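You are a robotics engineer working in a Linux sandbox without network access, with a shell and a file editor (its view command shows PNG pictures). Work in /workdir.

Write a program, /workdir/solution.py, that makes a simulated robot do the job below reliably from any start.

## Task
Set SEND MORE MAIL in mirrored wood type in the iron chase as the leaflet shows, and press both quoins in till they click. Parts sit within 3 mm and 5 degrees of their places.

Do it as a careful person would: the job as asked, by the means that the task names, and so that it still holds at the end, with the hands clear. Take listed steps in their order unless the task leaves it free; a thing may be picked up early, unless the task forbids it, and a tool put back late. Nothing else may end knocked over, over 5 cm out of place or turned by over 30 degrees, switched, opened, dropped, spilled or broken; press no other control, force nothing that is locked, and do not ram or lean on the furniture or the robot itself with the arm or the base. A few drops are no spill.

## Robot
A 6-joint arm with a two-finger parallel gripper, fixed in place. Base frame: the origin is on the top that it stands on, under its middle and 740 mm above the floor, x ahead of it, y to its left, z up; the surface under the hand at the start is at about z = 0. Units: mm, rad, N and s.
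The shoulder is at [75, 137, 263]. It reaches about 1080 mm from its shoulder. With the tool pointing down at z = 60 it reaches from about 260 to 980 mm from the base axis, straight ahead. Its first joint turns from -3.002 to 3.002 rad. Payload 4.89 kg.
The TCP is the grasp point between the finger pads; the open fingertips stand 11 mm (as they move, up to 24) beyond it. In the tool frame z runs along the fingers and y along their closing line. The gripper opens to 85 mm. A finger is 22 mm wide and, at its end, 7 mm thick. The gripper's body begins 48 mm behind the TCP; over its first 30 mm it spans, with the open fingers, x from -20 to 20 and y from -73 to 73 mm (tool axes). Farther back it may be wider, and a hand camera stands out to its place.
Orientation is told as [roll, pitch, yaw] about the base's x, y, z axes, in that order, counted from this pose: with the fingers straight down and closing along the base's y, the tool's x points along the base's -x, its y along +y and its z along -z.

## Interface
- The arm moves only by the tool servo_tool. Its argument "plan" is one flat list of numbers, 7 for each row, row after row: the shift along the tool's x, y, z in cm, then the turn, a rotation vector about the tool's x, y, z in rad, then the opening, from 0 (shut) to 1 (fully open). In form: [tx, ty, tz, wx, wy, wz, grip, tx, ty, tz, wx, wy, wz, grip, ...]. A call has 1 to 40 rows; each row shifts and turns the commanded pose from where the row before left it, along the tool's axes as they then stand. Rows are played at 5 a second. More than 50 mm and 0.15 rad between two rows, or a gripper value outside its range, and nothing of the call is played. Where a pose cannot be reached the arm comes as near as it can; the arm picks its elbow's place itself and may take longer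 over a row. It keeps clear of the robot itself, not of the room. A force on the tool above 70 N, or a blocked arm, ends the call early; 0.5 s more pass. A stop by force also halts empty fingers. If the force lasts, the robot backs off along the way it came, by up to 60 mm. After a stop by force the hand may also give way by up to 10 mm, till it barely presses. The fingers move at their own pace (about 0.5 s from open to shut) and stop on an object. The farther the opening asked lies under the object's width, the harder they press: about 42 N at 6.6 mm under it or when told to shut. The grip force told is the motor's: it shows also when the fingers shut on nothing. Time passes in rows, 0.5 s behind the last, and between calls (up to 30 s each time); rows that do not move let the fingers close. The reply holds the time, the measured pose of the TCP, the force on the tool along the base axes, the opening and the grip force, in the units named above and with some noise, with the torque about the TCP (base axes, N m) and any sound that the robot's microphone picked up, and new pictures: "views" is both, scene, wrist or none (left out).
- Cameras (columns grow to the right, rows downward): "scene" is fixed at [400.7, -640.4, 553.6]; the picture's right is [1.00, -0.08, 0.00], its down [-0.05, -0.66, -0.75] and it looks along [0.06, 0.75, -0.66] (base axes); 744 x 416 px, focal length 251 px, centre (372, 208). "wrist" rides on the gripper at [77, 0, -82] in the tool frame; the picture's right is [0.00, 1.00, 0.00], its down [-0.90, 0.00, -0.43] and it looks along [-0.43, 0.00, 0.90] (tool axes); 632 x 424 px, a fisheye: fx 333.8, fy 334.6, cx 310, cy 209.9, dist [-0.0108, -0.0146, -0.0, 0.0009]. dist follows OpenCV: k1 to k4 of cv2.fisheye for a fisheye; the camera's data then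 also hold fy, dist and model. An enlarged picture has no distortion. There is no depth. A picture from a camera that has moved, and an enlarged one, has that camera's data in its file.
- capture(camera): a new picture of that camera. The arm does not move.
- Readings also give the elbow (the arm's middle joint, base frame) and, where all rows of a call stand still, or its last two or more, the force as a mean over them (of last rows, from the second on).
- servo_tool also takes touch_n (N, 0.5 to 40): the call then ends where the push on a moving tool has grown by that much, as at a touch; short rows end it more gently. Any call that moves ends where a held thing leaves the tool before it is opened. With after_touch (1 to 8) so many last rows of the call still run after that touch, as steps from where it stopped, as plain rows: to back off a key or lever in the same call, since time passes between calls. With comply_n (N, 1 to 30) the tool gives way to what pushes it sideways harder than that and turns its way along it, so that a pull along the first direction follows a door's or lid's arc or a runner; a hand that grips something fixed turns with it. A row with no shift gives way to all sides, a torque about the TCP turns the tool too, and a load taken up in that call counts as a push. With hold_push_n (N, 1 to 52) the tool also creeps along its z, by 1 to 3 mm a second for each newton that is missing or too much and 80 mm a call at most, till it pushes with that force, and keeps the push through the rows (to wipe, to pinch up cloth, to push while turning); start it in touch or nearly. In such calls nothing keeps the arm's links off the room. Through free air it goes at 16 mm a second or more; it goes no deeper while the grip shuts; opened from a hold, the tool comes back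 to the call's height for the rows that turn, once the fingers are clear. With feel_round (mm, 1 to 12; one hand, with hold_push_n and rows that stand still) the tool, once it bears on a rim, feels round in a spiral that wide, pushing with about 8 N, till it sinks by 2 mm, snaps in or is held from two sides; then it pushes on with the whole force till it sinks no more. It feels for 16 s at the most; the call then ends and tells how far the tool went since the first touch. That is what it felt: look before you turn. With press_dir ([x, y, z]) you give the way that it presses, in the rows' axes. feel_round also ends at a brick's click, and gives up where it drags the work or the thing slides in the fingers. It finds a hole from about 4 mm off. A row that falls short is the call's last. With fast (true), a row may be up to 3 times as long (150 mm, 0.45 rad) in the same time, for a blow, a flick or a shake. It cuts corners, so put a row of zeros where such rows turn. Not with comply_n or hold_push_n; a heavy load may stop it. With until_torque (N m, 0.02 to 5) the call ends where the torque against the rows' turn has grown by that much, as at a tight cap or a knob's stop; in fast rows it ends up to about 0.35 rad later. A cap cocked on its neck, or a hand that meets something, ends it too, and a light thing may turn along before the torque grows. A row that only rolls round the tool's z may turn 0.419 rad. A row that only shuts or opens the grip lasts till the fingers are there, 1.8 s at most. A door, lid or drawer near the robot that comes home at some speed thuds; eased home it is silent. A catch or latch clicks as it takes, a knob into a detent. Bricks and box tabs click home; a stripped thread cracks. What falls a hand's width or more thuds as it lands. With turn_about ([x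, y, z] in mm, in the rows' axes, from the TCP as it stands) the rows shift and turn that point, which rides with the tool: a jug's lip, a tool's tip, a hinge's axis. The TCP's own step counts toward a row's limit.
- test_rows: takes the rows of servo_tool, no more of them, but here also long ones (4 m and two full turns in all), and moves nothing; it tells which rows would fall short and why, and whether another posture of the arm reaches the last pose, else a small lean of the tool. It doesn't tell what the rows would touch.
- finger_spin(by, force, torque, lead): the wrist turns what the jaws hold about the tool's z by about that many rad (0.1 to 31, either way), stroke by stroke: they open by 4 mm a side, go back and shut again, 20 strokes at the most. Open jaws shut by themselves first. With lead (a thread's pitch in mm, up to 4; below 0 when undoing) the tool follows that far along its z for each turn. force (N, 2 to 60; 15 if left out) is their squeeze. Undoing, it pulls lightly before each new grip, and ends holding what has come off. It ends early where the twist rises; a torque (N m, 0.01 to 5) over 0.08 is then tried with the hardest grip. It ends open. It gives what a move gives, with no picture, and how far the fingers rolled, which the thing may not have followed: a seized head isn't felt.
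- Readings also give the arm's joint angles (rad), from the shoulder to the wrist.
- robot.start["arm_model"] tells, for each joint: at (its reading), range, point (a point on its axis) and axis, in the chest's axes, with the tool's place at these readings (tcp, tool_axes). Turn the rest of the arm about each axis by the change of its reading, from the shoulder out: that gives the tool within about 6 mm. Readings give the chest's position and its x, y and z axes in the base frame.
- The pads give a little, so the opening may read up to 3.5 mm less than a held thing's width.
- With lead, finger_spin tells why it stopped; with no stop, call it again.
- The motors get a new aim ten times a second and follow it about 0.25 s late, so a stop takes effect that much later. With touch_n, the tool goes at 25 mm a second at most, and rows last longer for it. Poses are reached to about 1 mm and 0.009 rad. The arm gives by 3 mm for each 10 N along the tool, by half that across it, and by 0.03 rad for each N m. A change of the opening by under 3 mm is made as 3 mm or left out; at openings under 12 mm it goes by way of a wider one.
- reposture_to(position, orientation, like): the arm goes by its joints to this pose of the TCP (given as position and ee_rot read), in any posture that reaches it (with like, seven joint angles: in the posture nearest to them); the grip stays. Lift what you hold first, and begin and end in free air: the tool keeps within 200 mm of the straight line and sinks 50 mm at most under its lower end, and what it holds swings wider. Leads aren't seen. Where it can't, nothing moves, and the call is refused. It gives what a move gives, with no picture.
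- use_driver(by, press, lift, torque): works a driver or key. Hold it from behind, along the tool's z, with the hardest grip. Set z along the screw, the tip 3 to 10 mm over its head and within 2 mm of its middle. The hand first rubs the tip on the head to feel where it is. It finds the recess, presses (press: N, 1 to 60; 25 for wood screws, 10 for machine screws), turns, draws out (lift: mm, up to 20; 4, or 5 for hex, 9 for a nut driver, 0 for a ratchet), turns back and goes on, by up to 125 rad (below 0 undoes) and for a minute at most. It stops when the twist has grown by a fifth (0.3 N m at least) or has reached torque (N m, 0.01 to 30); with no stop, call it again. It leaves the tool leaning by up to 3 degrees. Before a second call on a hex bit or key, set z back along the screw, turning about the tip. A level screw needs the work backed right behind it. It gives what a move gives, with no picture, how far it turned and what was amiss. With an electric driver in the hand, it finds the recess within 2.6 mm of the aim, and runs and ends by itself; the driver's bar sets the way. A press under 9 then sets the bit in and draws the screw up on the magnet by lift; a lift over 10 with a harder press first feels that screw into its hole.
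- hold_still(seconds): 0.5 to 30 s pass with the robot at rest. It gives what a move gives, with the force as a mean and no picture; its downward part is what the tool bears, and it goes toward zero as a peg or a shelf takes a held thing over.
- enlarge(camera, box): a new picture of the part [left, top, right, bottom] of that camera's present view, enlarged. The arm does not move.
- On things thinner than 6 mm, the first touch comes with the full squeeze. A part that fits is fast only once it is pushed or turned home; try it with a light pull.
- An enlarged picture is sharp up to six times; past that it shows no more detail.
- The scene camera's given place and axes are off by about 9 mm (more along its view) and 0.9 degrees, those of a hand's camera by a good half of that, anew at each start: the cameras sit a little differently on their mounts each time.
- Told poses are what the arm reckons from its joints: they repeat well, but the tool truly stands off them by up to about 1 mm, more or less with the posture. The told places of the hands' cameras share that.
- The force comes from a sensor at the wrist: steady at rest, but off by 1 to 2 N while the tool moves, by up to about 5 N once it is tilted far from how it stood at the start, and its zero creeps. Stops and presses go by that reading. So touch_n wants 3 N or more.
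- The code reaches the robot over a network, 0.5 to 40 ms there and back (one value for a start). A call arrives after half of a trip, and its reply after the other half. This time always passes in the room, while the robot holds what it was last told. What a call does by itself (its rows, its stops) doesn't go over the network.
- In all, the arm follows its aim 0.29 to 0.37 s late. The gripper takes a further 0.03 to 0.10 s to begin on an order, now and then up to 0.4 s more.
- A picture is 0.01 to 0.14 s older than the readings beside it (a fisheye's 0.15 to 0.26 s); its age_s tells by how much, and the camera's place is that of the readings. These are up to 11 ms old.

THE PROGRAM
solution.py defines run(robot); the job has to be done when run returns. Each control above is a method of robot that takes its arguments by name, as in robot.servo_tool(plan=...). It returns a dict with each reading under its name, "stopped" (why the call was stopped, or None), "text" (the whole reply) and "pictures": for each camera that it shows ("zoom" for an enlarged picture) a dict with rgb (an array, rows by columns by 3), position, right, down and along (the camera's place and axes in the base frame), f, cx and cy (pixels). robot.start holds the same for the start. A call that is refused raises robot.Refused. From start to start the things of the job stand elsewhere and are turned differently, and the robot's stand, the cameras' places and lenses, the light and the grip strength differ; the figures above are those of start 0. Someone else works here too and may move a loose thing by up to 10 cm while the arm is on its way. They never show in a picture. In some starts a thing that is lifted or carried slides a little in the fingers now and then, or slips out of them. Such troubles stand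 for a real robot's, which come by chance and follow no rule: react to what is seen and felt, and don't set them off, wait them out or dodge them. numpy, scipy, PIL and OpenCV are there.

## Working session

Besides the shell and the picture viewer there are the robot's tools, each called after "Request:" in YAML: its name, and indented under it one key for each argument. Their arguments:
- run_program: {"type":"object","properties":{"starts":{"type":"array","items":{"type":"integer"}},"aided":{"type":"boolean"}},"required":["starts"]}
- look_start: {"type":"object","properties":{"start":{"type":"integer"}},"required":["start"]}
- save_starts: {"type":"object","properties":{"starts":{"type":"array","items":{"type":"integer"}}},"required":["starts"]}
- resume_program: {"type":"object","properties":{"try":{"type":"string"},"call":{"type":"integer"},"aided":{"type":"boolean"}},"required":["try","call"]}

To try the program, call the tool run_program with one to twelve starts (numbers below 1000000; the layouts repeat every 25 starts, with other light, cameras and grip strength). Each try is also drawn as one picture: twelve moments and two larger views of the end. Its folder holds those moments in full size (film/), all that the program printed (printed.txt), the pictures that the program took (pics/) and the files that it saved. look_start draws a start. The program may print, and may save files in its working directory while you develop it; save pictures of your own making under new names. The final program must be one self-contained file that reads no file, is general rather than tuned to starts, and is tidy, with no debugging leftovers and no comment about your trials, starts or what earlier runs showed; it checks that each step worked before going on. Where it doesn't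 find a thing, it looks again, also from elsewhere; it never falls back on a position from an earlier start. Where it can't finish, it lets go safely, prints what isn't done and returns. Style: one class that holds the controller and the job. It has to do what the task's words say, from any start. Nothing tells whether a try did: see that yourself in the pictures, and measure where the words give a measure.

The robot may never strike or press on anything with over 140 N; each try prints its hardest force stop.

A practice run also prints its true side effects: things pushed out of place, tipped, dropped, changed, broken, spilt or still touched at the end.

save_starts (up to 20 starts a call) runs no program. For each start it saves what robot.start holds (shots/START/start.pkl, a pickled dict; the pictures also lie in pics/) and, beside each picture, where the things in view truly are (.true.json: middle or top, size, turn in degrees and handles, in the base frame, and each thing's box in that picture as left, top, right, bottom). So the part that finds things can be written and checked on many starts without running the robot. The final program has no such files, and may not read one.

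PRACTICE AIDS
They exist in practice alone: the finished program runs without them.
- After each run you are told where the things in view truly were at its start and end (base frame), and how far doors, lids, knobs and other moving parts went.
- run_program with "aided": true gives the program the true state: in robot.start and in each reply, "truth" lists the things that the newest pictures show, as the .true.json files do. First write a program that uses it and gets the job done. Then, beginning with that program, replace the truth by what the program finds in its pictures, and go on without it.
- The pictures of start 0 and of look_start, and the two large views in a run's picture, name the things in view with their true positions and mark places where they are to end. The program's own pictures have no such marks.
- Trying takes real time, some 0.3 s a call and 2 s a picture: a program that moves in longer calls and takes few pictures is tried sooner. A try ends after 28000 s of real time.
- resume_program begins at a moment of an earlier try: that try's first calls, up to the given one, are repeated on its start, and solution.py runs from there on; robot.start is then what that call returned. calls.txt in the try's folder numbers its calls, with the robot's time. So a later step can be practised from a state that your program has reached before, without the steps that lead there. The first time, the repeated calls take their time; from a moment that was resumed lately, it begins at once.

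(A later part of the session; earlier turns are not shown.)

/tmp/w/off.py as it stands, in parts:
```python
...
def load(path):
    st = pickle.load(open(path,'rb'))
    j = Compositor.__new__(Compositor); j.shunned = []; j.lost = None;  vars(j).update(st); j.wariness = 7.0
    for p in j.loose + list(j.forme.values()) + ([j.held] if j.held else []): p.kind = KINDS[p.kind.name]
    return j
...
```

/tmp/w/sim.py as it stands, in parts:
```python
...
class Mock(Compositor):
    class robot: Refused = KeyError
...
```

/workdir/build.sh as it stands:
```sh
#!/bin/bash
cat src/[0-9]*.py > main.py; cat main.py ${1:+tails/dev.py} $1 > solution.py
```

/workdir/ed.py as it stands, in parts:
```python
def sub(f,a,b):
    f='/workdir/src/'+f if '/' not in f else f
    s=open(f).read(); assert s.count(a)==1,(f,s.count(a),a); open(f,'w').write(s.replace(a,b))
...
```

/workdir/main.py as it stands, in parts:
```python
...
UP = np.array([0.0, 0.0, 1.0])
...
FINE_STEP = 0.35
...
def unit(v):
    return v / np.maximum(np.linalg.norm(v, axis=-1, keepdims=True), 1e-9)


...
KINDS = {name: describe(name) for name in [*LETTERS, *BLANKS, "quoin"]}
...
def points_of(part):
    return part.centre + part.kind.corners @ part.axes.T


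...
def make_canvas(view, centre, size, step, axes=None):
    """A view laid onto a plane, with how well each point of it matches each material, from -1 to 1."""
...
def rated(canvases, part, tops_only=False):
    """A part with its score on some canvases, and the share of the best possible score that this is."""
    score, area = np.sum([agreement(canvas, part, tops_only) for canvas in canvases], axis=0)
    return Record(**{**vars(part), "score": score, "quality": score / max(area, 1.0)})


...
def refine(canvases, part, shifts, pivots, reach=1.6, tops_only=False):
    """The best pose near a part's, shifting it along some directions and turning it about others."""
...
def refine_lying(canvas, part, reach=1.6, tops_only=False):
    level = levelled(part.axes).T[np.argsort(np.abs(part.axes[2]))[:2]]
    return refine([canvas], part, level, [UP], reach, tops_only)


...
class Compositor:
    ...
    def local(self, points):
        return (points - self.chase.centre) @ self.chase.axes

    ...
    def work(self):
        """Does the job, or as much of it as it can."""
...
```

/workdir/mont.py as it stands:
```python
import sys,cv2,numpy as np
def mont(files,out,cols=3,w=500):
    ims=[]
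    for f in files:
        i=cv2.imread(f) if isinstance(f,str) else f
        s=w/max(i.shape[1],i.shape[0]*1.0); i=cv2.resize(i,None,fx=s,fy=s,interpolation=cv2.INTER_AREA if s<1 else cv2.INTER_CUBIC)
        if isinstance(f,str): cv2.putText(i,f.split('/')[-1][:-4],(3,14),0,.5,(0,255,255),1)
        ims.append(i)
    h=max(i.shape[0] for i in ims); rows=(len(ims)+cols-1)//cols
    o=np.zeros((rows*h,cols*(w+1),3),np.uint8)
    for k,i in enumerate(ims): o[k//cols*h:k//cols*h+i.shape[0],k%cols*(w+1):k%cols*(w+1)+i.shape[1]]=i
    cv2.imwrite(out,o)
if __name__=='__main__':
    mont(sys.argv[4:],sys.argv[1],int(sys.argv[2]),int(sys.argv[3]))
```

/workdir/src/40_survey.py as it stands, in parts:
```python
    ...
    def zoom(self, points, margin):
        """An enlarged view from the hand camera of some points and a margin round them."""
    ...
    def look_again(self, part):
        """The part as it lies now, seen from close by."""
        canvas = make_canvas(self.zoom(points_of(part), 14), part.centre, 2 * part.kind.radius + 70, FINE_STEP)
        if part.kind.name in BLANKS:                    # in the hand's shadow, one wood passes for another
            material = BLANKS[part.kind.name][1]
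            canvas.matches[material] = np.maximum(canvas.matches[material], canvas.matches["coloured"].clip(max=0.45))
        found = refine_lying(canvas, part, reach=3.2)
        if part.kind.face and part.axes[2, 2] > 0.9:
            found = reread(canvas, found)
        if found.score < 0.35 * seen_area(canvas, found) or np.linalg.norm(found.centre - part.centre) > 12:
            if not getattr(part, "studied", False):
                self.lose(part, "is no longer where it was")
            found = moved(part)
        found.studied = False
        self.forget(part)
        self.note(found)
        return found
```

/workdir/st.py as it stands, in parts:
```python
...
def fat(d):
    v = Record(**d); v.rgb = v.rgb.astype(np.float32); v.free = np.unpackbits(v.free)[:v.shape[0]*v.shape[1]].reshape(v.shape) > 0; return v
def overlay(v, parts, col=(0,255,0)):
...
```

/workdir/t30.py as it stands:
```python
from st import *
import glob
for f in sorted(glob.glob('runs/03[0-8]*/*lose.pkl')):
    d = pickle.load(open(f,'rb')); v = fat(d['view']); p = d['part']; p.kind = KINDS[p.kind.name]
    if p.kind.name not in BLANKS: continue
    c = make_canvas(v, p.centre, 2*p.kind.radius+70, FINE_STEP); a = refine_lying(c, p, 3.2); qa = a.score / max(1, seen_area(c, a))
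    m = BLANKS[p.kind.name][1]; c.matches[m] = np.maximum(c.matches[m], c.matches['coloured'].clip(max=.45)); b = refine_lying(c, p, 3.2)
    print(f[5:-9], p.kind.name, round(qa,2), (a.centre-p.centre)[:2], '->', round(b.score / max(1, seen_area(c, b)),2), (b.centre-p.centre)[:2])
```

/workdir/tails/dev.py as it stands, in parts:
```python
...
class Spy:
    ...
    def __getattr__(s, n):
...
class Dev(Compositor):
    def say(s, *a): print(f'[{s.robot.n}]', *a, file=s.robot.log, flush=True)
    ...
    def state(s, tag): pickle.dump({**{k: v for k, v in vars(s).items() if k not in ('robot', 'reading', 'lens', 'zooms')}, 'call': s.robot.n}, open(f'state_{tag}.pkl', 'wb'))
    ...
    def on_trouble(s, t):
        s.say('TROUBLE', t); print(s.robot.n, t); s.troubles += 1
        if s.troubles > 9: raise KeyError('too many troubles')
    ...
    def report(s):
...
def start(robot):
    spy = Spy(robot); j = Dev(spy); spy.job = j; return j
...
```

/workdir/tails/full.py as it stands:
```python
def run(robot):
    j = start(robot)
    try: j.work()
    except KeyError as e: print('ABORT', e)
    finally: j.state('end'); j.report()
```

```bash
cd /workdir && sed -i 's/2\*p.kind.radius+70, FINE_STEP)/2*p.kind.radius+70, FINE_STEP, v.axes)/' t30.py && python3 t30.py | tail -22; grep -n "def rectify" -A12 src/20_vision_math.py
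```

```text
031_start0/d0538 reglet -0.24 [-1.1  0.6] -> 0.55 [-0.4  0.1]
031_start1/d0337 reglet 0.93 [19.1  7.6] -> 0.93 [19.1  7.6]
031_start4/d0688 foot strip 0.0 [0. 0.] -> 0.0 [0. 0.]
031_start4/d0730 foot strip 0.98 [ 4.  -0.6] -> 0.97 [ 4.4 -1.6]
031_start4/d0951 foot strip 1.0 [-0.4  1.5] -> 0.99 [-0.8  1.6]
031_start4/d1037 foot strip 0.99 [-1.4  1.6] -> 0.99 [-1.7  1. ]
031_start4/d1116 foot strip 0.99 [-1.  0.] -> 0.99 [-1.  0.]
031_start4/d1235 foot strip 0.96 [-0.1  0.8] -> 0.91 [-4.1  0.1]
038_start6/d0377 reglet -0.02 [20.2  0.1] -> 0.51 [15.8 -0.1]
038_start6/d0404 reglet 0.04 [ 2.8 -0.1] -> 0.54 [ 2.8 -0.1]
038_start6/d0425 reglet 0.11 [1.2 0.3] -> 0.57 [1.2 0.3]
038_start6/d0451 reglet 0.01 [1.7 0.1] -> 0.55 [1.7 0.1]
038_start6/d0475 reglet 0.22 [2.7 0.1] -> 0.6 [2.7 0.1]
038_start6/d0499 reglet 0.2 [1.7 0.2] -> 0.6 [1.7 0.2]
038_start6/d0522 reglet 0.18 [-2.  0.] -> 0.59 [1.2 0.5]
038_start6/d0546 reglet -0.03 [1.4 0.3] -> 0.53 [1.4 0.3]
038_start6/d0568 reglet 0.22 [2.9 0.1] -> 0.59 [2.9 0.1]
038_start9/d0570 side strip 0.45 [-0.  -3.7] -> 0.82 [ 0.6 -1.4]
038_start9/d0597 side strip 0.44 [ 0.3 -1.6] -> 0.81 [1.1 0.8]
038_start9/d0623 side strip 0.45 [-0.4 -2.1] -> 0.82 [0.  0.4]
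038_start9/d0648 side strip 0.46 [ 0.4 -2.4] -> 0.82 [ 1.1 -0.3]
038_start9/d0671 side strip 0.49 [-0.  -2.6] -> 0.83 [0.3 0.2]
59:def rectify(view, grid):
60-    """The view's colours on a grid of points, and where these are seen."""
61-    pixels = project(view, grid)
62-    seen = is_seen(view, pixels)
63-    pixels = np.clip(pixels, -10, 5000).astype(np.float32)
64-    return cv2.remap(view.rgb, pixels, None, cv2.INTER_LINEAR, borderMode=cv2.BORDER_REPLICATE), seen
65-
66-
67-def log_grey(rgb):
68-    return np.log(rgb.mean(axis=-1) + 8).astype(np.float32)
69-
70-
71-def chase_candidates(view, centre, size, step, yaws):
```

```bash
cd /workdir && cat > t31.py <<'E'
from st import *
ims=[]
for f in ('runs/038_start6/d0377_lose.pkl','runs/038_start6/d0425_lose.pkl'):
    d = pickle.load(open(f,'rb')); v = fat(d['view']); p = d['part']; p.kind = KINDS[p.kind.name]
    c = make_canvas(v, p.centre, 2*p.kind.radius+70, FINE_STEP, v.axes); c.matches['pale'] = np.maximum(c.matches['pale'], c.matches['coloured'].clip(max=.45)); b = refine_lying(c, p, 3.2)
    print(v.position, p.centre, b.centre, rated([c],p).score, b.score, p.axes, b.axes, v.rgb.shape)
    ims += [overlay(v,[p]), overlay(v,[b],(0,0,255))]
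mont(ims,'v/a.png',4,400)
E
python3 t31.py
```

```text
[688.5  47.9 135.1] [850.6  55.4  56.9] [866.4  55.3  56.9] 358.46556518554684 490.42910888671867 [[ 0.  0.  1.]
 [ 0. -1.  0.]
 [ 1.  0. -0.]] [[ 0.   0.1  1. ]
 [ 0.  -1.   0.1]
 [ 1.   0.  -0. ]] (632, 632, 3)
[690.   41.  129.3] [851.2  54.5  56.9] [852.4  54.8  56.9] 584.3540698242186 607.2933911132811 [[ 0.  0. -1.]
 [-0. -1. -0.]
 [-1.  0. -0.]] [[ 0.  0. -1.]
 [-0. -1. -0.]
 [-1.  0. -0.]] (632, 632, 3)
```

View /workdir/v/a.png

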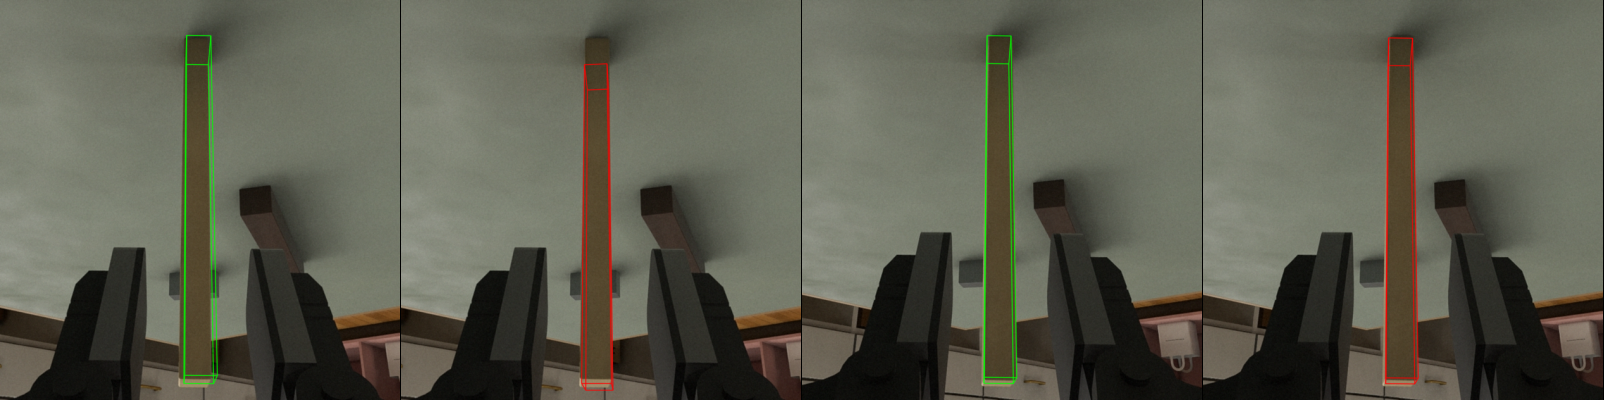

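```bash
cd /workdir && python3 - <<'E'
from ed import *
sub('40_survey.py', '''        canvas = make_canvas(self.zoom(points_of(part), 14), part.centre, 2 * part.kind.radius + 70, FINE_STEP)
''', '''        view, on_end = self.zoom(points_of(part), 14), np.ptp(points_of(part)[:, 2]) > 60
        canvas = make_canvas(view, part.centre, 2 * part.kind.radius + 70, FINE_STEP, view.axes if on_end else None)
''')
sub('40_survey.py', '''        found = refine_lying(canvas, part, reach=3.2)
        if part.kind.face and''', '''        if on_end:                                      # from the side, it is hard to tell how far off it stands
            found = refine([canvas], part, [unit(np.cross(UP, part.centre - view.position))], [], reach=3.2)
        else:
            found = refine_lying(canvas, part, reach=3.2)
        if part.kind.face and''')
E
./build.sh tails/full.py; sed -n 1,3p /tmp/a.txt >/dev/null
```

```text
(no output)
```

Request:
run_program:
  starts: [6,8]
  aided: true

```text
start 6: the program ran to its end; ended at 1293 s after 774 calls; force stops 0; side effects: none; picture: runs/039_start6/film.png
truly, at the start (base frame, mm): side furniture strip middle [759.0, 325.0, 8.0], turned -166.0 degrees; letter s block middle [833.0, -245.0, 12.0], turned 30.0 degrees; letter e block middle [404.0, -181.0, 12.0], turned -81.0 degrees; letter n block middle [509.0, -300.0, 12.0], turned 77.0 degrees; letter d block middle [514.0, -392.0, 12.0], turned 12.0 degrees; thin reglet strip middle [856.0, 177.0, 4.0], turned 80.0 degrees; letter m block middle [316.0, -334.0, 12.0], turned 59.0 degrees; letter o block middle [389.0, -373.0, 12.0], turned 56.0 degrees; letter r block middle [613.0, -211.0, 12.0], turned 126.0 degrees; letter e block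 middle [668.0, -293.0, 12.0], turned 98.0 degrees; thin reglet strip middle [962.0, -100.0, 4.0], turned -59.0 degrees; letter m block middle [554.0, -182.0, 12.0], turned -85.0 degrees; letter a block middle [436.0, -257.0, 12.0], turned 94.0 degrees; letter i block middle [605.0, -346.0, 12.0], turned 62.0 degrees; letter l block middle [707.0, -407.0, 12.0], turned 62.0 degrees; blank spacer middle [905.0, 328.0, 8.0], turned -61.0 degrees
truly, at the end (base frame, mm): side furniture strip middle [636.0, -109.0, 14.0], turned -135.0 degrees; letter s block middle [678.0, 4.0, 18.0], turned 45.0 degrees; letter e block middle [651.0, -94.0, 18.0], turned 45.0 degrees; letter n block middle [640.0, -33.0, 18.0], turned 45.0 degrees; letter d block middle [618.0, -56.0, 18.0], turned 45.0 degrees; thin reglet strip middle [665.0, -44.0, 14.0], turned -135.0 degrees; letter m block middle [711.0, -34.0, 18.0], turned 45.0 degrees; letter o block middle [688.0, -57.0, 18.0], turned 45.0 degrees; letter r block middle [669.0, -76.0, 18.0], turned 45.0 degrees; letter e block middle [660.0, -14.0, 18.0], turned 45.0 degrees; thin reglet strip middle [701.0, -80.0, 14.0], turned 45.0 degrees; letter m block middle [747.0, -70.0, 18.0], turned 45.0 degrees; letter a block middle [724.0, -93.0, 18.0], turned 45.0 degrees; letter i block middle [708.0, -108.0, 18.0], turned 45.0 degrees; letter l block middle [696.0, -121.0, 18.0], turned 45.0 degrees; blank spacer middle [683.0, -133.0, 14.0], turned -135.0 degrees
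The forme is set, and both quoins have clicked home.
16 checked; off: 
leans 0 drags 5

start 8: the program ran to its end; ended at 1293 s after 784 calls; force stops 0; side effects: none; picture: runs/039_start8/film.png
truly, at the start (base frame, mm): side furniture strip middle [1061.0, -62.0, 8.0], turned -2.0 degrees; letter s block middle [414.0, -405.0, 12.0], turned 158.0 degrees; letter e block middle [487.0, -461.0, 12.0], turned 112.0 degrees; letter n block middle [523.0, -147.0, 12.0], turned 65.0 degrees; letter d block middle [294.0, -190.0, 12.0], turned 8.0 degrees; thin reglet strip middle [976.0, 79.0, 4.0], turned 167.0 degrees; letter m block middle [575.0, -217.0, 12.0], turned 9.0 degrees; letter o block middle [660.0, -257.0, 12.0], turned -141.0 degrees; letter r block middle [531.0, -346.0, 12.0], turned 151.0 degrees; letter e block middle [900.0, -199.0, 12.0], turned 156.0 degrees; thin reglet strip middle [895.0, -3.0, 4.0], turned 49.0 degrees; letter m block middle [782.0, -423.0, 12.0], turned 1.0 degrees; letter a block middle [780.0, -291.0, 12.0], turned -142.0 degrees; letter i block middle [594.0, -388.0, 12.0], turned -96.0 degrees; letter l block middle [445.0, -326.0, 12.0], turned 59.0 degrees; blank spacer middle [771.0, 211.0, 8.0], turned 77.0 degrees
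truly, at the end (base frame, mm): side furniture strip middle [637.0, -109.0, 14.0], turned 45.0 degrees; letter s block middle [678.0, 4.0, 18.0], turned 45.0 degrees; letter e block middle [660.0, -14.0, 18.0], turned 45.0 degrees; letter n block middle [640.0, -33.0, 18.0], turned 45.0 degrees; letter d block middle [618.0, -56.0, 18.0], turned 45.0 degrees; thin reglet strip middle [665.0, -44.0, 14.0], turned -135.0 degrees; letter m block middle [747.0, -70.0, 18.0], turned 45.0 degrees; letter o block middle [688.0, -57.0, 18.0], turned -135.0 degrees; letter r block middle [669.0, -76.0, 18.0], turned 45.0 degrees; letter e block middle [651.0, -94.0, 18.0], turned 45.0 degrees; thin reglet strip middle [701.0, -80.0, 14.0], turned 45.0 degrees; letter m block middle [711.0, -34.0, 18.0], turned 45.0 degrees; letter a block middle [724.0, -93.0, 18.0], turned 45.0 degrees; letter i block middle [708.0, -108.0, 18.0], turned -135.0 degrees; letter l block middle [696.0, -121.0, 18.0], turned 45.0 degrees; blank spacer middle [683.0, -133.0, 14.0], turned 45.0 degrees
461 the arm was stopped on its way: stopped in row 5: the held thing left the tool; the commanded pose is now the measured one
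The forme is set, and both quoins have clicked home.
16 checked; off: 
leans 0 drags 4
```

View /workdir/runs/039_start6/film.png

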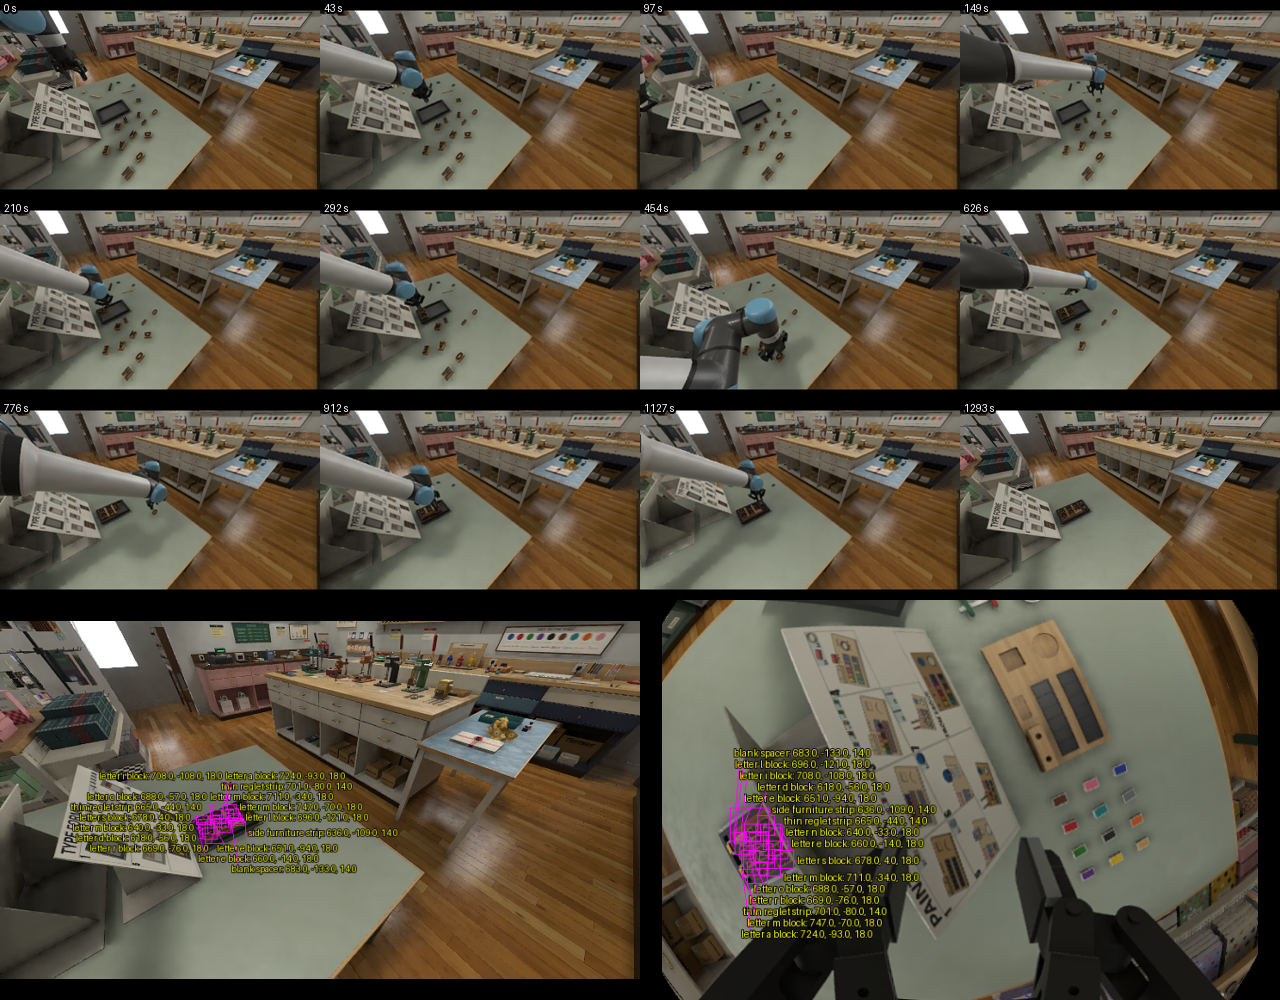

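```bash
cd /workdir; rm -rf src_ctx7b; cp -r src src_ctx7b; grep -h STAND runs/039_start6/log.txt runs/039_start8/log.txt | cut -c1-120; grep -h "short" runs/039_start*/log.txt | awk '{printf "%s ", $3}'; grep -h -B1 -A1 "heard" runs/039_start6/log.txt | cut -c1-150
```

```text
[42] STAND True [ 23.8 136.    0.1] -> [ 29.8 134.7   0.1] 0.4 room 80.0
[44] STAND True [ -0. 560.   0.] -> [ -1. 558.   0.] 179.8 room -19.0
[53] STAND True [ 39.3 558.2   0. ] -> [ 40.3 556.9   0. ] 179.6 room 17.0
[638] STAND True [289.3 134.7   0.1] -> [291.3 134.7   0.1] -0.0 room 296.0
[647] STAND True [180.6 556.3   0. ] -> [182.6 556.3   0. ] 179.6 room 152.0
[762] STAND True [ 31.3 134.5   0.1] -> [ 29.3 131.2   0.1] 0.3 room 82.0
[772] STAND True [ -1.8 557.5   0. ] -> [ -1.8 558.2   0. ] 179.2 room -22.0
[42] STAND True [  4.3 130.5   1. ] -> [  0.3 129.8   1. ] 0.2 room 63.0
[44] STAND True [  0. 560.   0.] -> [  2.  557.3   0. ] 179.8 room -17.0
[53] STAND True [ 39.5 557.2   0. ] -> [ 38.5 554.6   0. ] 179.7 room 17.0
[615] STAND True [221.  130.2   1. ] -> [220.  128.9   1. ] -0.2 room 235.0
[625] STAND True [118.4 554.    0. ] -> [120.4 554.    0. ] 179.5 room 92.0
[772] STAND True [  0.5 130.8   1. ] -> [  2.5 129.5   1. ] 0.2 room 65.0
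[782] STAND True [  2.5 556.6   0. ] -> [  0.5 555.4   0. ] 179.4 room -19.0
0.3 0.0 0.3 0.3 0.2 0.6 0.1 0.2 0.2 0.3 0.5 -0.2 0.1 0.1 0.3 -0.4 0.1 None -0.4 0.7 0.4 0.7 0.5 0.6 0.5 0.4 0.6 0.4 0.6 0.1 0.6 0.3 0.3 -0.5 0.2 None 0.0    #737 t1213 rows1  [ 33.3 -80.3  53.9] F [-2.4, 0.3, 15.8] op 0.0 31.4 
   #738 t1214 rows1  [ 33.2 -80.1  53.1] F [-2.8, 0.7, 18.0] op 0.0 30.7 ['heard: snap']
   #739 t1216 rows5  [ 31.9 -79.7  90. ] F [-1.1, -0.9, 0.2] op 0.0 32.0 
--
   #748 t1226 rows1  [-32.  -79.7  54. ] F [-3.8, 0.1, 21.4] op 0.0 30.8 
   #749 t1227 rows1  [-32.2 -79.6  53.1] F [-5.0, 0.5, 23.8] op 0.0 30.8 ['heard: snap']
   #750 t1228 rows5  [-32.7 -78.2  90. ] F [-0.1, -0.6, 0.0] op 0.0 31.7 
```

Request:
run_program:
  starts: [10,11,0,1,4]
  aided: true

```text
start 10: the program ran to its end; ended at 1216 s after 757 calls; force stops 0; side effects: none; picture: runs/040_start10/film.png
truly, at the start (base frame, mm): side furniture strip middle [953.0, -19.0, 8.0], turned -37.0 degrees; letter s block middle [202.0, -112.0, 12.0], turned 47.0 degrees; letter e block middle [439.0, -112.0, 12.0], turned -81.0 degrees; letter n block middle [624.0, -174.0, 12.0], turned -135.0 degrees; letter d block middle [700.0, 137.0, 12.0], turned 42.0 degrees; thin reglet strip middle [831.0, -176.0, 4.0], turned -46.0 degrees; letter m block middle [468.0, -220.0, 12.0], turned 121.0 degrees; letter o block middle [558.0, -382.0, 12.0], turned 109.0 degrees; letter r block middle [360.0, -183.0, 12.0], turned 37.0 degrees; letter e block middle [517.0, -317.0, 12.0], turned 54.0 degrees; thin reglet strip middle [835.0, 300.0, 4.0], turned -65.0 degrees; letter m block middle [375.0, -387.0, 12.0], turned 99.0 degrees; letter a block middle [809.0, -307.0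, 12.0], turned -64.0 degrees; letter i block middle [570.0, -217.0, 12.0], turned -114.0 degrees; letter l block middle [465.0, -448.0, 12.0], turned 69.0 degrees; blank spacer middle [794.0, 84.0, 8.0], turned -144.0 degrees
truly, at the end (base frame, mm): side furniture strip middle [601.0, -74.0, 14.0], turned 45.0 degrees; letter s block middle [643.0, 40.0, 18.0], turned 45.0 degrees; letter e block middle [625.0, 22.0, 18.0], turned 45.0 degrees; letter n block middle [605.0, 2.0, 18.0], turned -135.0 degrees; letter d block middle [583.0, -20.0, 18.0], turned 45.0 degrees; thin reglet strip middle [665.0, -45.0, 14.0], turned 45.0 degrees; letter m block middle [676.0, 1.0, 18.0], turned 45.0 degrees; letter o block middle [653.0, -21.0, 18.0], turned -135.0 degrees; letter r block middle [633.0, -41.0, 18.0], turned 45.0 degrees; letter e block middle [616.0, -59.0, 18.0], turned 45.0 degrees; thin reglet strip middle [630.0, -9.0, 14.0], turned 45.0 degrees; letter m block middle [711.0, -35.0, 18.0], turned 45.0 degrees; letter a block middle [688.0, -58.0, 18.0], turned 45.0 degrees; letter i block middle [673.0, -73.0, 18.0], turned -135.0 degrees; letter l block middle [661.0, -85.0, 18.0], turned 45.0 degrees; blank spacer middle [648.0, -98.0, 14.0], turned -135.0 degrees
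The forme is set, and both quoins have clicked home.
16 checked; off: 
leans 0 drags 6

start 11: the program ran to its end; ended at 1155 s after 705 calls; force stops 0; side effects: none; picture: runs/040_start11/film.png
truly, at the start (base frame, mm): side furniture strip middle [346.0, -587.0, 8.0], turned 103.0 degrees; letter s block middle [334.0, -655.0, 12.0], turned -171.0 degrees; letter e block middle [630.0, -732.0, 12.0], turned -52.0 degrees; letter n block middle [274.0, -883.0, 12.0], turned -97.0 degrees; letter d block middle [172.0, -928.0, 12.0], turned 49.0 degrees; thin reglet strip middle [310.0, -280.0, 4.0], turned 158.0 degrees; letter m block middle [510.0, -608.0, 12.0], turned -155.0 degrees; letter o block middle [248.0, -717.0, 12.0], turned -60.0 degrees; letter r block middle [171.0, -726.0, 12.0], turned 124.0 degrees; letter e block middle [387.0, -660.0, 12.0], turned 168.0 degrees; thin reglet strip middle [517.0, -221.0, 4.0], turned 98.0 degrees; letter m block middle [342.0, -821.0, 12.0], turned -44.0 degrees; letter a block middle [538.0, -682.0, 12.0], turned 115.0 degrees; letter i block middle [379.0, -750.0, 12.0], turned 89.0 degrees; letter l block middle [438.0, -841.0, 12.0], turned -7.0 degrees; blank spacer middle [476.0, -273.0, 8.0], turned -9.0 degrees
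truly, at the end (base frame, mm): side furniture strip middle [327.0, -528.0, 14.0], turned 90.0 degrees; letter s block middle [276.0, -417.0, 18.0], turned 90.0 degrees; letter e block middle [327.0, -506.0, 18.0], turned 90.0 degrees; letter n block middle [276.0, -471.0, 18.0], turned -90.0 degrees; letter d block middle [276.0, -502.0, 18.0], turned 90.0 degrees; thin reglet strip middle [352.0, -461.0, 14.0], turned -90.0 degrees; letter m block middle [327.0, -422.0, 18.0], turned 90.0 degrees; letter o block middle [327.0, -454.0, 18.0], turned -90.0 degrees; letter r block middle [327.0, -481.0, 18.0], turned 90.0 degrees; letter e block middle [276.0, -443.0, 18.0], turned 90.0 degrees; thin reglet strip middle [302.0, -461.0, 14.0], turned -90.0 degrees; letter m block middle [377.0, -421.0, 18.0], turned 90.0 degrees; letter a block middle [377.0, -454.0, 18.0], turned 90.0 degrees; letter i block middle [377.0, -475.0, 18.0], turned 90.0 degrees; letter l block middle [377.0, -493.0, 18.0], turned 90.0 degrees; blank spacer middle [377.0, -511.0, 14.0], turned -90.0 degrees
The forme is set, and both quoins have clicked home.
16 checked; off: 
leans 0 drags 4

start 0: the program ran to its end; ended at 1200 s after 728 calls; force stops 0; side effects: none; picture: runs/040_start0/film.png
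truly, at the start (base frame, mm): side furniture strip middle [917.0, -63.0, 8.0], turned 36.0 degrees; letter s block middle [747.0, -319.0, 12.0], turned -57.0 degrees; letter e block middle [719.0, -251.0, 12.0], turned -12.0 degrees; letter n block middle [663.0, -217.0, 12.0], turned 105.0 degrees; letter d block middle [506.0, -429.0, 12.0], turned -88.0 degrees; thin reglet strip middle [961.0, 187.0, 4.0], turned -137.0 degrees; letter m block middle [616.0, -515.0, 12.0], turned 96.0 degrees; letter o block middle [903.0, -315.0, 12.0], turned 99.0 degrees; letter r block middle [533.0, -157.0, 12.0], turned -2.0 degrees; letter e block middle [896.0, -187.0, 12.0], turned -109.0 degrees; thin reglet strip middle [1081.0, -171.0, 4.0], turned 13.0 degrees; letter m block middle [583.0, -370.0, 12.0], turned 27.0 degrees; letter a block middle [381.0, -135.0, 12.0], turned 86.0 degrees; letter i block middle [611.0, -259.0, 12.0], turned 25.0 degrees; letter l block middle [819.0, -283.0, 12.0], turned 33.0 degrees; blank spacer middle [826.0, 119.0, 8.0], turned 146.0 degrees
truly, at the end (base frame, mm): side furniture strip middle [707.0, -109.0, 14.0], turned 45.0 degrees; letter s block middle [749.0, 4.0, 18.0], turned 45.0 degrees; letter e block middle [722.0, -94.0, 18.0], turned 45.0 degrees; letter n block middle [711.0, -33.0, 18.0], turned 45.0 degrees; letter d block middle [689.0, -56.0, 18.0], turned 45.0 degrees; thin reglet strip middle [736.0, -45.0, 14.0], turned -135.0 degrees; letter m block middle [817.0, -70.0, 18.0], turned 45.0 degrees; letter o block middle [759.0, -57.0, 18.0], turned 45.0 degrees; letter r block middle [740.0, -76.0, 18.0], turned 45.0 degrees; letter e block middle [731.0, -14.0, 18.0], turned 45.0 degrees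; thin reglet strip middle [772.0, -80.0, 14.0], turned 45.0 degrees; letter m block middle [782.0, -34.0, 18.0], turned 45.0 degrees; letter a block middle [794.0, -93.0, 18.0], turned 45.0 degrees; letter i block middle [779.0, -108.0, 18.0], turned 45.0 degrees; letter l block middle [767.0, -121.0, 18.0], turned 45.0 degrees; blank spacer middle [754.0, -133.0, 14.0], turned 45.0 degrees
563 the arm was stopped on its way: stopped in row 1: the held thing left the tool; the commanded pose is now the measured one
597 the arm was stopped on its way: stopped in row 28: the held thing left the tool; the commanded pose is now the measured one
The forme is set, and both quoins have clicked home.
16 checked; off: 
leans 0 drags 4

start 1: the program ran to its end; ended at 1323 s after 777 calls; force stops 0; side effects: none; picture: runs/040_start1/film.png
truly, at the start (base frame, mm): side furniture strip middle [882.0, 377.0, 8.0], turned 21.0 degrees; letter s block middle [402.0, -379.0, 12.0], turned -103.0 degrees; letter e block middle [420.0, -295.0, 12.0], turned 138.0 degrees; letter n block middle [631.0, -316.0, 12.0], turned -145.0 degrees; letter d block middle [868.0, -95.0, 12.0], turned -112.0 degrees; thin reglet strip middle [838.0, 206.0, 4.0], turned -107.0 degrees; letter m block middle [321.0, -65.0, 12.0], turned -50.0 degrees; letter o block middle [588.0, -261.0, 12.0], turned -23.0 degrees; letter r block middle [533.0, -138.0, 12.0], turned -46.0 degrees; letter e block middle [411.0, -122.0, 12.0], turned 73.0 degrees; thin reglet strip middle [1019.0, -51.0, 4.0], turned -73.0 degrees; letter m block middle [478.0, -317.0, 12.0], turned -33.0 degrees; letter a block middle [667.0, -225.0, 12.0], turned -45.0 degrees; letter i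 block middle [787.0, -135.0, 12.0], turned 59.0 degrees; letter l block middle [600.0, -146.0, 12.0], turned 172.0 degrees; blank spacer middle [788.0, 110.0, 8.0], turned -12.0 degrees
truly, at the end (base frame, mm): side furniture strip middle [636.0, -38.0, 14.0], turned 45.0 degrees; letter s block middle [678.0, 75.0, 18.0], turned 45.0 degrees; letter e block middle [660.0, 57.0, 18.0], turned 45.0 degrees; letter n block middle [640.0, 37.0, 18.0], turned -135.0 degrees; letter d block middle [618.0, 15.0, 18.0], turned 45.0 degrees; thin reglet strip middle [665.0, 26.0, 14.0], turned -135.0 degrees; letter m block middle [747.0, 1.0, 18.0], turned 45.0 degrees; letter o block middle [688.0, 14.0, 18.0], turned 45.0 degrees; letter r block middle [669.0, -6.0, 18.0], turned 45.0 degrees; letter e block middle [651.0, -23.0, 18.0], turned 45.0 degrees; thin reglet strip middle [701.0, -9.0, 14.0], turned 45.0 degrees; letter m block middle [711.0, 36.0, 18.0], turned 45.0 degrees; letter a block middle [724.0, -22.0, 18.0], turned 45.0 degrees; letter i block middle [708.0, -38.0, 18.0], turned 45.0 degrees; letter l block middle [696.0, -50.0, 18.0], turned 45.0 degrees; blank spacer middle [683.0, -63.0, 14.0], turned 45.0 degrees
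229 the M is no longer where it was
351 the reglet is no longer where it was
453 the arm was stopped on its way: stopped in row 7: the held thing left the tool; the commanded pose is now the measured one
The forme is set, and both quoins have clicked home.
16 checked; off: 
leans 0 drags 6

start 4: the program ran to its end; ended at 1343 s after 787 calls; force stops 0; side effects: none; picture: runs/040_start4/film.png
truly, at the start (base frame, mm): side furniture strip middle [394.0, -118.0, 8.0], turned -86.0 degrees; letter s block middle [438.0, -805.0, 12.0], turned 7.0 degrees; letter e block middle [458.0, -643.0, 12.0], turned -160.0 degrees; letter n block middle [516.0, -906.0, 12.0], turned -69.0 degrees; letter d block middle [110.0, -810.0, 12.0], turned 59.0 degrees; thin reglet strip middle [644.0, -250.0, 4.0], turned 76.0 degrees; letter m block middle [306.0, -612.0, 12.0], turned 145.0 degrees; letter o block middle [278.0, -720.0, 12.0], turned -56.0 degrees; letter r block middle [449.0, -889.0, 12.0], turned 170.0 degrees; letter e block middle [355.0, -925.0, 12.0], turned -174.0 degrees; thin reglet strip middle [363.0, -350.0, 4.0], turned -21.0 degrees; letter m block middle [392.0, -679.0, 12.0], turned -168.0 degrees; letter a block middle [353.0, -747.0, 12.0], turned -80.0 degrees; letter i block middle [514.0, -744.0, 12.0], turned 80.0 degrees; letter l block middle [539.0, -512.0, 12.0], turned 52.0 degrees; blank spacer middle [419.0, -258.0, 8.0], turned -115.0 degrees
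truly, at the end (base frame, mm): side furniture strip middle [327.0, -527.0, 14.0], turned -90.0 degrees; letter s block middle [276.0, -417.0, 18.0], turned 90.0 degrees; letter e block middle [276.0, -443.0, 18.0], turned 90.0 degrees; letter n block middle [276.0, -471.0, 18.0], turned -90.0 degrees; letter d block middle [276.0, -502.0, 18.0], turned 90.0 degrees; thin reglet strip middle [302.0, -461.0, 14.0], turned -90.0 degrees; letter m block middle [327.0, -421.0, 18.0], turned 90.0 degrees; letter o block middle [327.0, -453.0, 18.0], turned -90.0 degrees; letter r block middle [327.0, -481.0, 18.0], turned 90.0 degrees; letter e block middle [327.0, -506.0, 18.0], turned 90.0 degrees; thin reglet strip middle [352.0, -461.0, 14.0], turned 90.0 degrees; letter m block middle [377.0, -422.0, 18.0], turned 90.0 degrees; letter a block middle [377.0, -454.0, 18.0], turned 90.0 degrees; letter i block middle [377.0, -476.0, 18.0], turned 90.0 degrees; letter l block middle [377.0, -493.0, 18.0], turned 90.0 degrees; blank spacer middle [377.0, -511.0, 14.0], turned -90.0 degrees
80 the S is no longer where it was
135 the arm was stopped on its way: stopped in row 5: the held thing left the tool; the commanded pose is now the measured one
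191 the arm was stopped on its way: stopped in row 6: the held thing left the tool; the commanded pose is now the measured one
The forme is set, and both quoins have clicked home.
16 checked; off: 
leans 0 drags 5
```

```bash
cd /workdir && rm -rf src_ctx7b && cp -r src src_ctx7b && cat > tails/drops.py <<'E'
import zlib
P_DROP, T_DROP = 0.33, (0.8, 5.0)
class DropSpy(Spy):
    due = None; held = None; drops = 0
    def servo_tool(s, **k):
        j, f = s.job, Spy.__getattr__(s, 'servo_tool')
        if j.held is not s.held:
            s.held = j.held; s.due = s.rng.uniform(*T_DROP) if j.held is not None and s.rng.random() < P_DROP else None
        if s.due is None: return f(**k)
        rows = np.array(k['plan']).reshape(-1, 7); n = int(s.due * 5)
        if n >= len(rows): s.due = max(0, s.due - len(rows) / 5 - 0.7); return f(**k)
        s.due = None; s.drops += 1; shut = rows[0, 6]
        rows = rows[:n + 3].copy(); rows[n:, 6] = min(1, (j.held.opening + 9) / 85); rows = np.vstack([rows, [0] * 6 + [rows[-1, 6]]])
        f(plan=rows[-40:].ravel().tolist()) if len(rows) <= 40 else f(plan=rows[:40].ravel().tolist())
        d = f(plan=([0.0] * 6 + [shut]) * 3); d['stopped'] = 'the held thing left the tool'
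        j.say('INJECT', j.held.kind.name, j.local(np.array(d['position']))); return d
def run(robot):
    spy = DropSpy(robot); j = Dev(spy); spy.job = j; spy.cap = 2600; j.troubles = -25
    spy.rng = np.random.default_rng(zlib.crc32(robot.start['pictures']['scene']['rgb'].tobytes()) + 1)
    try: j.work()
    except KeyError as e: print('ABORT', e)
    finally: j.state('end'); j.report(); print('drops', spy.drops)
E
python3 - <<'E'
s=open('/workdir/tails/dev.py').read()
s=s.replace("s.say('TROUBLE', t); print(s.robot.n, t); s.troubles += 1","s.say('TROUBLE', t); s.troubles += 1\n        if 'left the tool' not in str(t) or not hasattr(type(s.robot), 'drops'): print(s.robot.n, str(t)[:70])")
open('/workdir/tails/dev.py','w').write(s)
E
./build.sh tails/drops.py
```

```text
(no output)
```

Request:
run_program:
  starts: [27,30,36]
  aided: true

```text
start 27: the program ran to its end; ended at 2017 s after 1140 calls; force stops 0; side effects: none; picture: runs/041_start27/film.png
truly, at the start (base frame, mm): side furniture strip middle [1000.0, 212.0, 8.0], turned -144.0 degrees; letter s block middle [644.0, -404.0, 12.0], turned -175.0 degrees; letter e block middle [912.0, -259.0, 12.0], turned -135.0 degrees; letter n block middle [440.0, -180.0, 12.0], turned 27.0 degrees; letter d block middle [455.0, -370.0, 12.0], turned 84.0 degrees; thin reglet strip middle [1007.0, 32.0, 4.0], turned 49.0 degrees; letter m block middle [599.0, -313.0, 12.0], turned 140.0 degrees; letter o block middle [839.0, -380.0, 12.0], turned 67.0 degrees; letter r block middle [660.0, -480.0, 12.0], turned 96.0 degrees; letter e block middle [501.0, -225.0, 12.0], turned 137.0 degrees; thin reglet strip middle [949.0, -158.0, 4.0], turned 127.0 degrees; letter m block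 middle [692.0, -235.0, 12.0], turned -115.0 degrees; letter a block middle [622.0, -183.0, 12.0], turned 132.0 degrees; letter i block middle [874.0, -188.0, 12.0], turned 165.0 degrees; letter l block middle [529.0, -275.0, 12.0], turned -163.0 degrees; blank spacer middle [940.0, -63.0, 8.0], turned -159.0 degrees
truly, at the end (base frame, mm): side furniture strip middle [707.0, -109.0, 14.0], turned -135.0 degrees; letter s block middle [749.0, 4.0, 18.0], turned 45.0 degrees; letter e block middle [722.0, -94.0, 18.0], turned 45.0 degrees; letter n block middle [711.0, -33.0, 18.0], turned 45.0 degrees; letter d block middle [689.0, -56.0, 18.0], turned 45.0 degrees; thin reglet strip middle [736.0, -45.0, 14.0], turned -135.0 degrees; letter m block middle [782.0, -34.0, 18.0], turned 45.0 degrees; letter o block middle [759.0, -57.0, 18.0], turned 45.0 degrees; letter r block middle [739.0, -76.0, 18.0], turned 45.0 degrees; letter e block middle [731.0, -14.0, 18.0], turned 45.0 degrees; thin reglet strip middle [771.0, -80.0, 14.0], turned 45.0 degrees; letter m block middle [817.0, -70.0, 18.0], turned 45.0 degrees; letter a block middle [794.0, -93.0, 18.0], turned 45.0 degrees; letter i block middle [779.0, -108.0, 18.0], turned -135.0 degrees; letter l block middle [767.0, -121.0, 18.0], turned 45.0 degrees; blank spacer middle [754.0, -133.0, 14.0], turned -135.0 degrees
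480 the reglet has to be looked at anew
481 the reglet has to be looked at anew
529 the reglet slipped out of the fingers
940 something was in the way of the side strip
The forme is set, and both quoins have clicked home.
16 checked; off: 
leans 0 drags 5
drops 15

start 30: the program ran to its end; ended at 1895 s after 1104 calls; force stops 0; side effects: none; picture: runs/041_start30/film.png
truly, at the start (base frame, mm): side furniture strip middle [716.0, 144.0, 8.0], turned -135.0 degrees; letter s block middle [606.0, -256.0, 12.0], turned -129.0 degrees; letter e block middle [800.0, -184.0, 12.0], turned -19.0 degrees; letter n block middle [421.0, -411.0, 12.0], turned 141.0 degrees; letter d block middle [827.0, 42.0, 12.0], turned 109.0 degrees; thin reglet strip middle [735.0, 409.0, 4.0], turned -132.0 degrees; letter m block middle [460.0, -67.0, 12.0], turned -175.0 degrees; letter o block middle [426.0, -198.0, 12.0], turned -156.0 degrees; letter r block middle [506.0, -313.0, 12.0], turned 99.0 degrees; letter e block middle [728.0, -141.0, 12.0], turned 40.0 degrees; thin reglet strip middle [1048.0, 94.0, 4.0], turned 3.0 degrees; letter m block middle [259.0, -60.0, 12.0], turned 2.0 degrees; letter a block middle [572.0, -111.0, 12.0], turned -41.0 degrees; letter i block middle [314.0, -148.0, 12.0], turned 74.0 degrees; letter l block middle [667.0, -162.0, 12.0], turned -116.0 degrees; blank spacer middle [937.0, 115.0, 8.0], turned 178.0 degrees
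truly, at the end (base frame, mm): side furniture strip middle [601.0, -3.0, 14.0], turned -135.0 degrees; letter s block middle [643.0, 110.0, 18.0], turned 45.0 degrees; letter e block middle [616.0, 12.0, 18.0], turned 45.0 degrees; letter n block middle [605.0, 72.0, 18.0], turned -135.0 degrees; letter d block middle [582.0, 50.0, 18.0], turned 45.0 degrees; thin reglet strip middle [666.0, 26.0, 14.0], turned -135.0 degrees; letter m block middle [711.0, 36.0, 18.0], turned 45.0 degrees; letter o block middle [653.0, 49.0, 18.0], turned -135.0 degrees; letter r block middle [634.0, 30.0, 18.0], turned 45.0 degrees; letter e block middle [625.0, 92.0, 18.0], turned 45.0 degrees; thin reglet strip middle [630.0, 62.0, 14.0], turned 45.0 degrees; letter m block middle [676.0, 72.0, 18.0], turned 45.0 degrees; letter a block middle [688.0, 13.0, 18.0], turned 45.0 degrees; letter i block middle [673.0, -2.0, 18.0], turned 45.0 degrees; letter l block middle [661.0, -15.0, 18.0], turned 45.0 degrees; blank spacer middle [648.0, -27.0, 14.0], turned -135.0 degrees
443 the E slipped out of the fingers
650 the A or something beside it was in the way of the fingers
969 the quoin slipped out of the fingers
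The forme is set, and both quoins have clicked home.
16 checked; off: 
leans 0 drags 5
drops 12

start 36: the program ran to its end; ended at 1271 s after 609 calls; force stops 0; side effects: none; picture: runs/041_start36/film.png
truly, at the start (base frame, mm): side furniture strip middle [346.0, -587.0, 8.0], turned 103.0 degrees; letter s block middle [334.0, -654.0, 12.0], turned -171.0 degrees; letter e block middle [630.0, -732.0, 12.0], turned -52.0 degrees; letter n block middle [274.0, -883.0, 12.0], turned -97.0 degrees; letter d block middle [172.0, -928.0, 12.0], turned 49.0 degrees; thin reglet strip middle [310.0, -280.0, 4.0], turned 158.0 degrees; letter m block middle [510.0, -608.0, 12.0], turned -155.0 degrees; letter o block middle [248.0, -717.0, 12.0], turned -60.0 degrees; letter r block middle [171.0, -726.0, 12.0], turned 124.0 degrees; letter e block middle [388.0, -660.0, 12.0], turned 168.0 degrees; thin reglet strip middle [517.0, -221.0, 4.0], turned 98.0 degrees; letter m block middle [342.0, -820.0, 12.0], turned -44.0 degrees; letter a block middle [539.0, -682.0, 12.0], turned 115.0 degrees; letter i block middle [379.0, -750.0, 12.0], turned 89.0 degrees; letter l block middle [438.0, -841.0, 12.0], turned -7.0 degrees; blank spacer middle [476.0, -273.0, 8.0], turned -9.0 degrees
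truly, at the end (base frame, mm): side furniture strip middle [346.0, -587.0, 8.0], turned 103.0 degrees; letter e block middle [327.0, -506.0, 18.0], turned 90.0 degrees; letter d block middle [277.0, -502.0, 18.0], turned 90.0 degrees; thin reglet strip middle [570.0, -745.0, 57.0], turned -67.0 degrees; letter r block middle [327.0, -481.0, 18.0], turned 90.0 degrees; thin reglet strip middle [302.0, -461.0, 14.0], turned 90.0 degrees; letter m block middle [342.0, -820.0, 12.0], turned -44.0 degrees; letter a block middle [595.0, -616.0, 12.0], turned -170.0 degrees; letter i block middle [379.0, -750.0, 12.0], turned 89.0 degrees; letter l block middle [438.0, -841.0, 12.0], turned -7.0 degrees; blank spacer middle [498.0, -194.0, 8.0], turned -69.0 degrees; spring quoin middle [619.0, -142.0, 9.0], turned 13.0 degrees; spring quoin middle [309.0, -205.0, 9.0], turned 157.0 degrees
557 something was in the way of the reglet
560 something was in the way of the reglet
563 something was in the way of the reglet
566 something was in the way of the reglet
569 something was in the way of the reglet
572 something was in the way of the reglet
575 something was in the way of the reglet
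576 something was in the way of the reglet
579 something was in the way of the reglet
582 something was in the way of the reglet
585 something was in the way of the reglet
588 something was in the way of the reglet
589 there is no room to lay the reglet down
590 there is no room to lay the reglet down
591 there is no room to lay the reglet down
592 there is no room to lay the reglet down
593 there is no room to lay the reglet down
594 there is no room to lay the reglet down
595 there is no room to lay the reglet down
596 there is no room to lay the reglet down
597 there is no room to lay the reglet down
598 there is no room to lay the reglet down
599 there is no room to lay the reglet down
600 there is no room to lay the reglet down
601 there is no room to lay the reglet down
602 there is no room to lay the reglet down
Not done: there is no room to lay the reglet down.
Not set: reglet, M, A, I, L, spacer, side strip, foot strip, quoin, quoin. Quoins pressed home: 0 of 2.
16 checked; off: side>side -60.2,-19.5,13 | thin>S 136.8,-33.9,68 tilt90 | m>side -293.2,-15.6,-134 | a>quoi -178.9,-114.0,25 | i>side -223.2,-52.5,-1 | l>side -314.2,-111.6,-97 | blan>quoi 163.6,-50.9,-99
leans 0 drags 4
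drops 5
```

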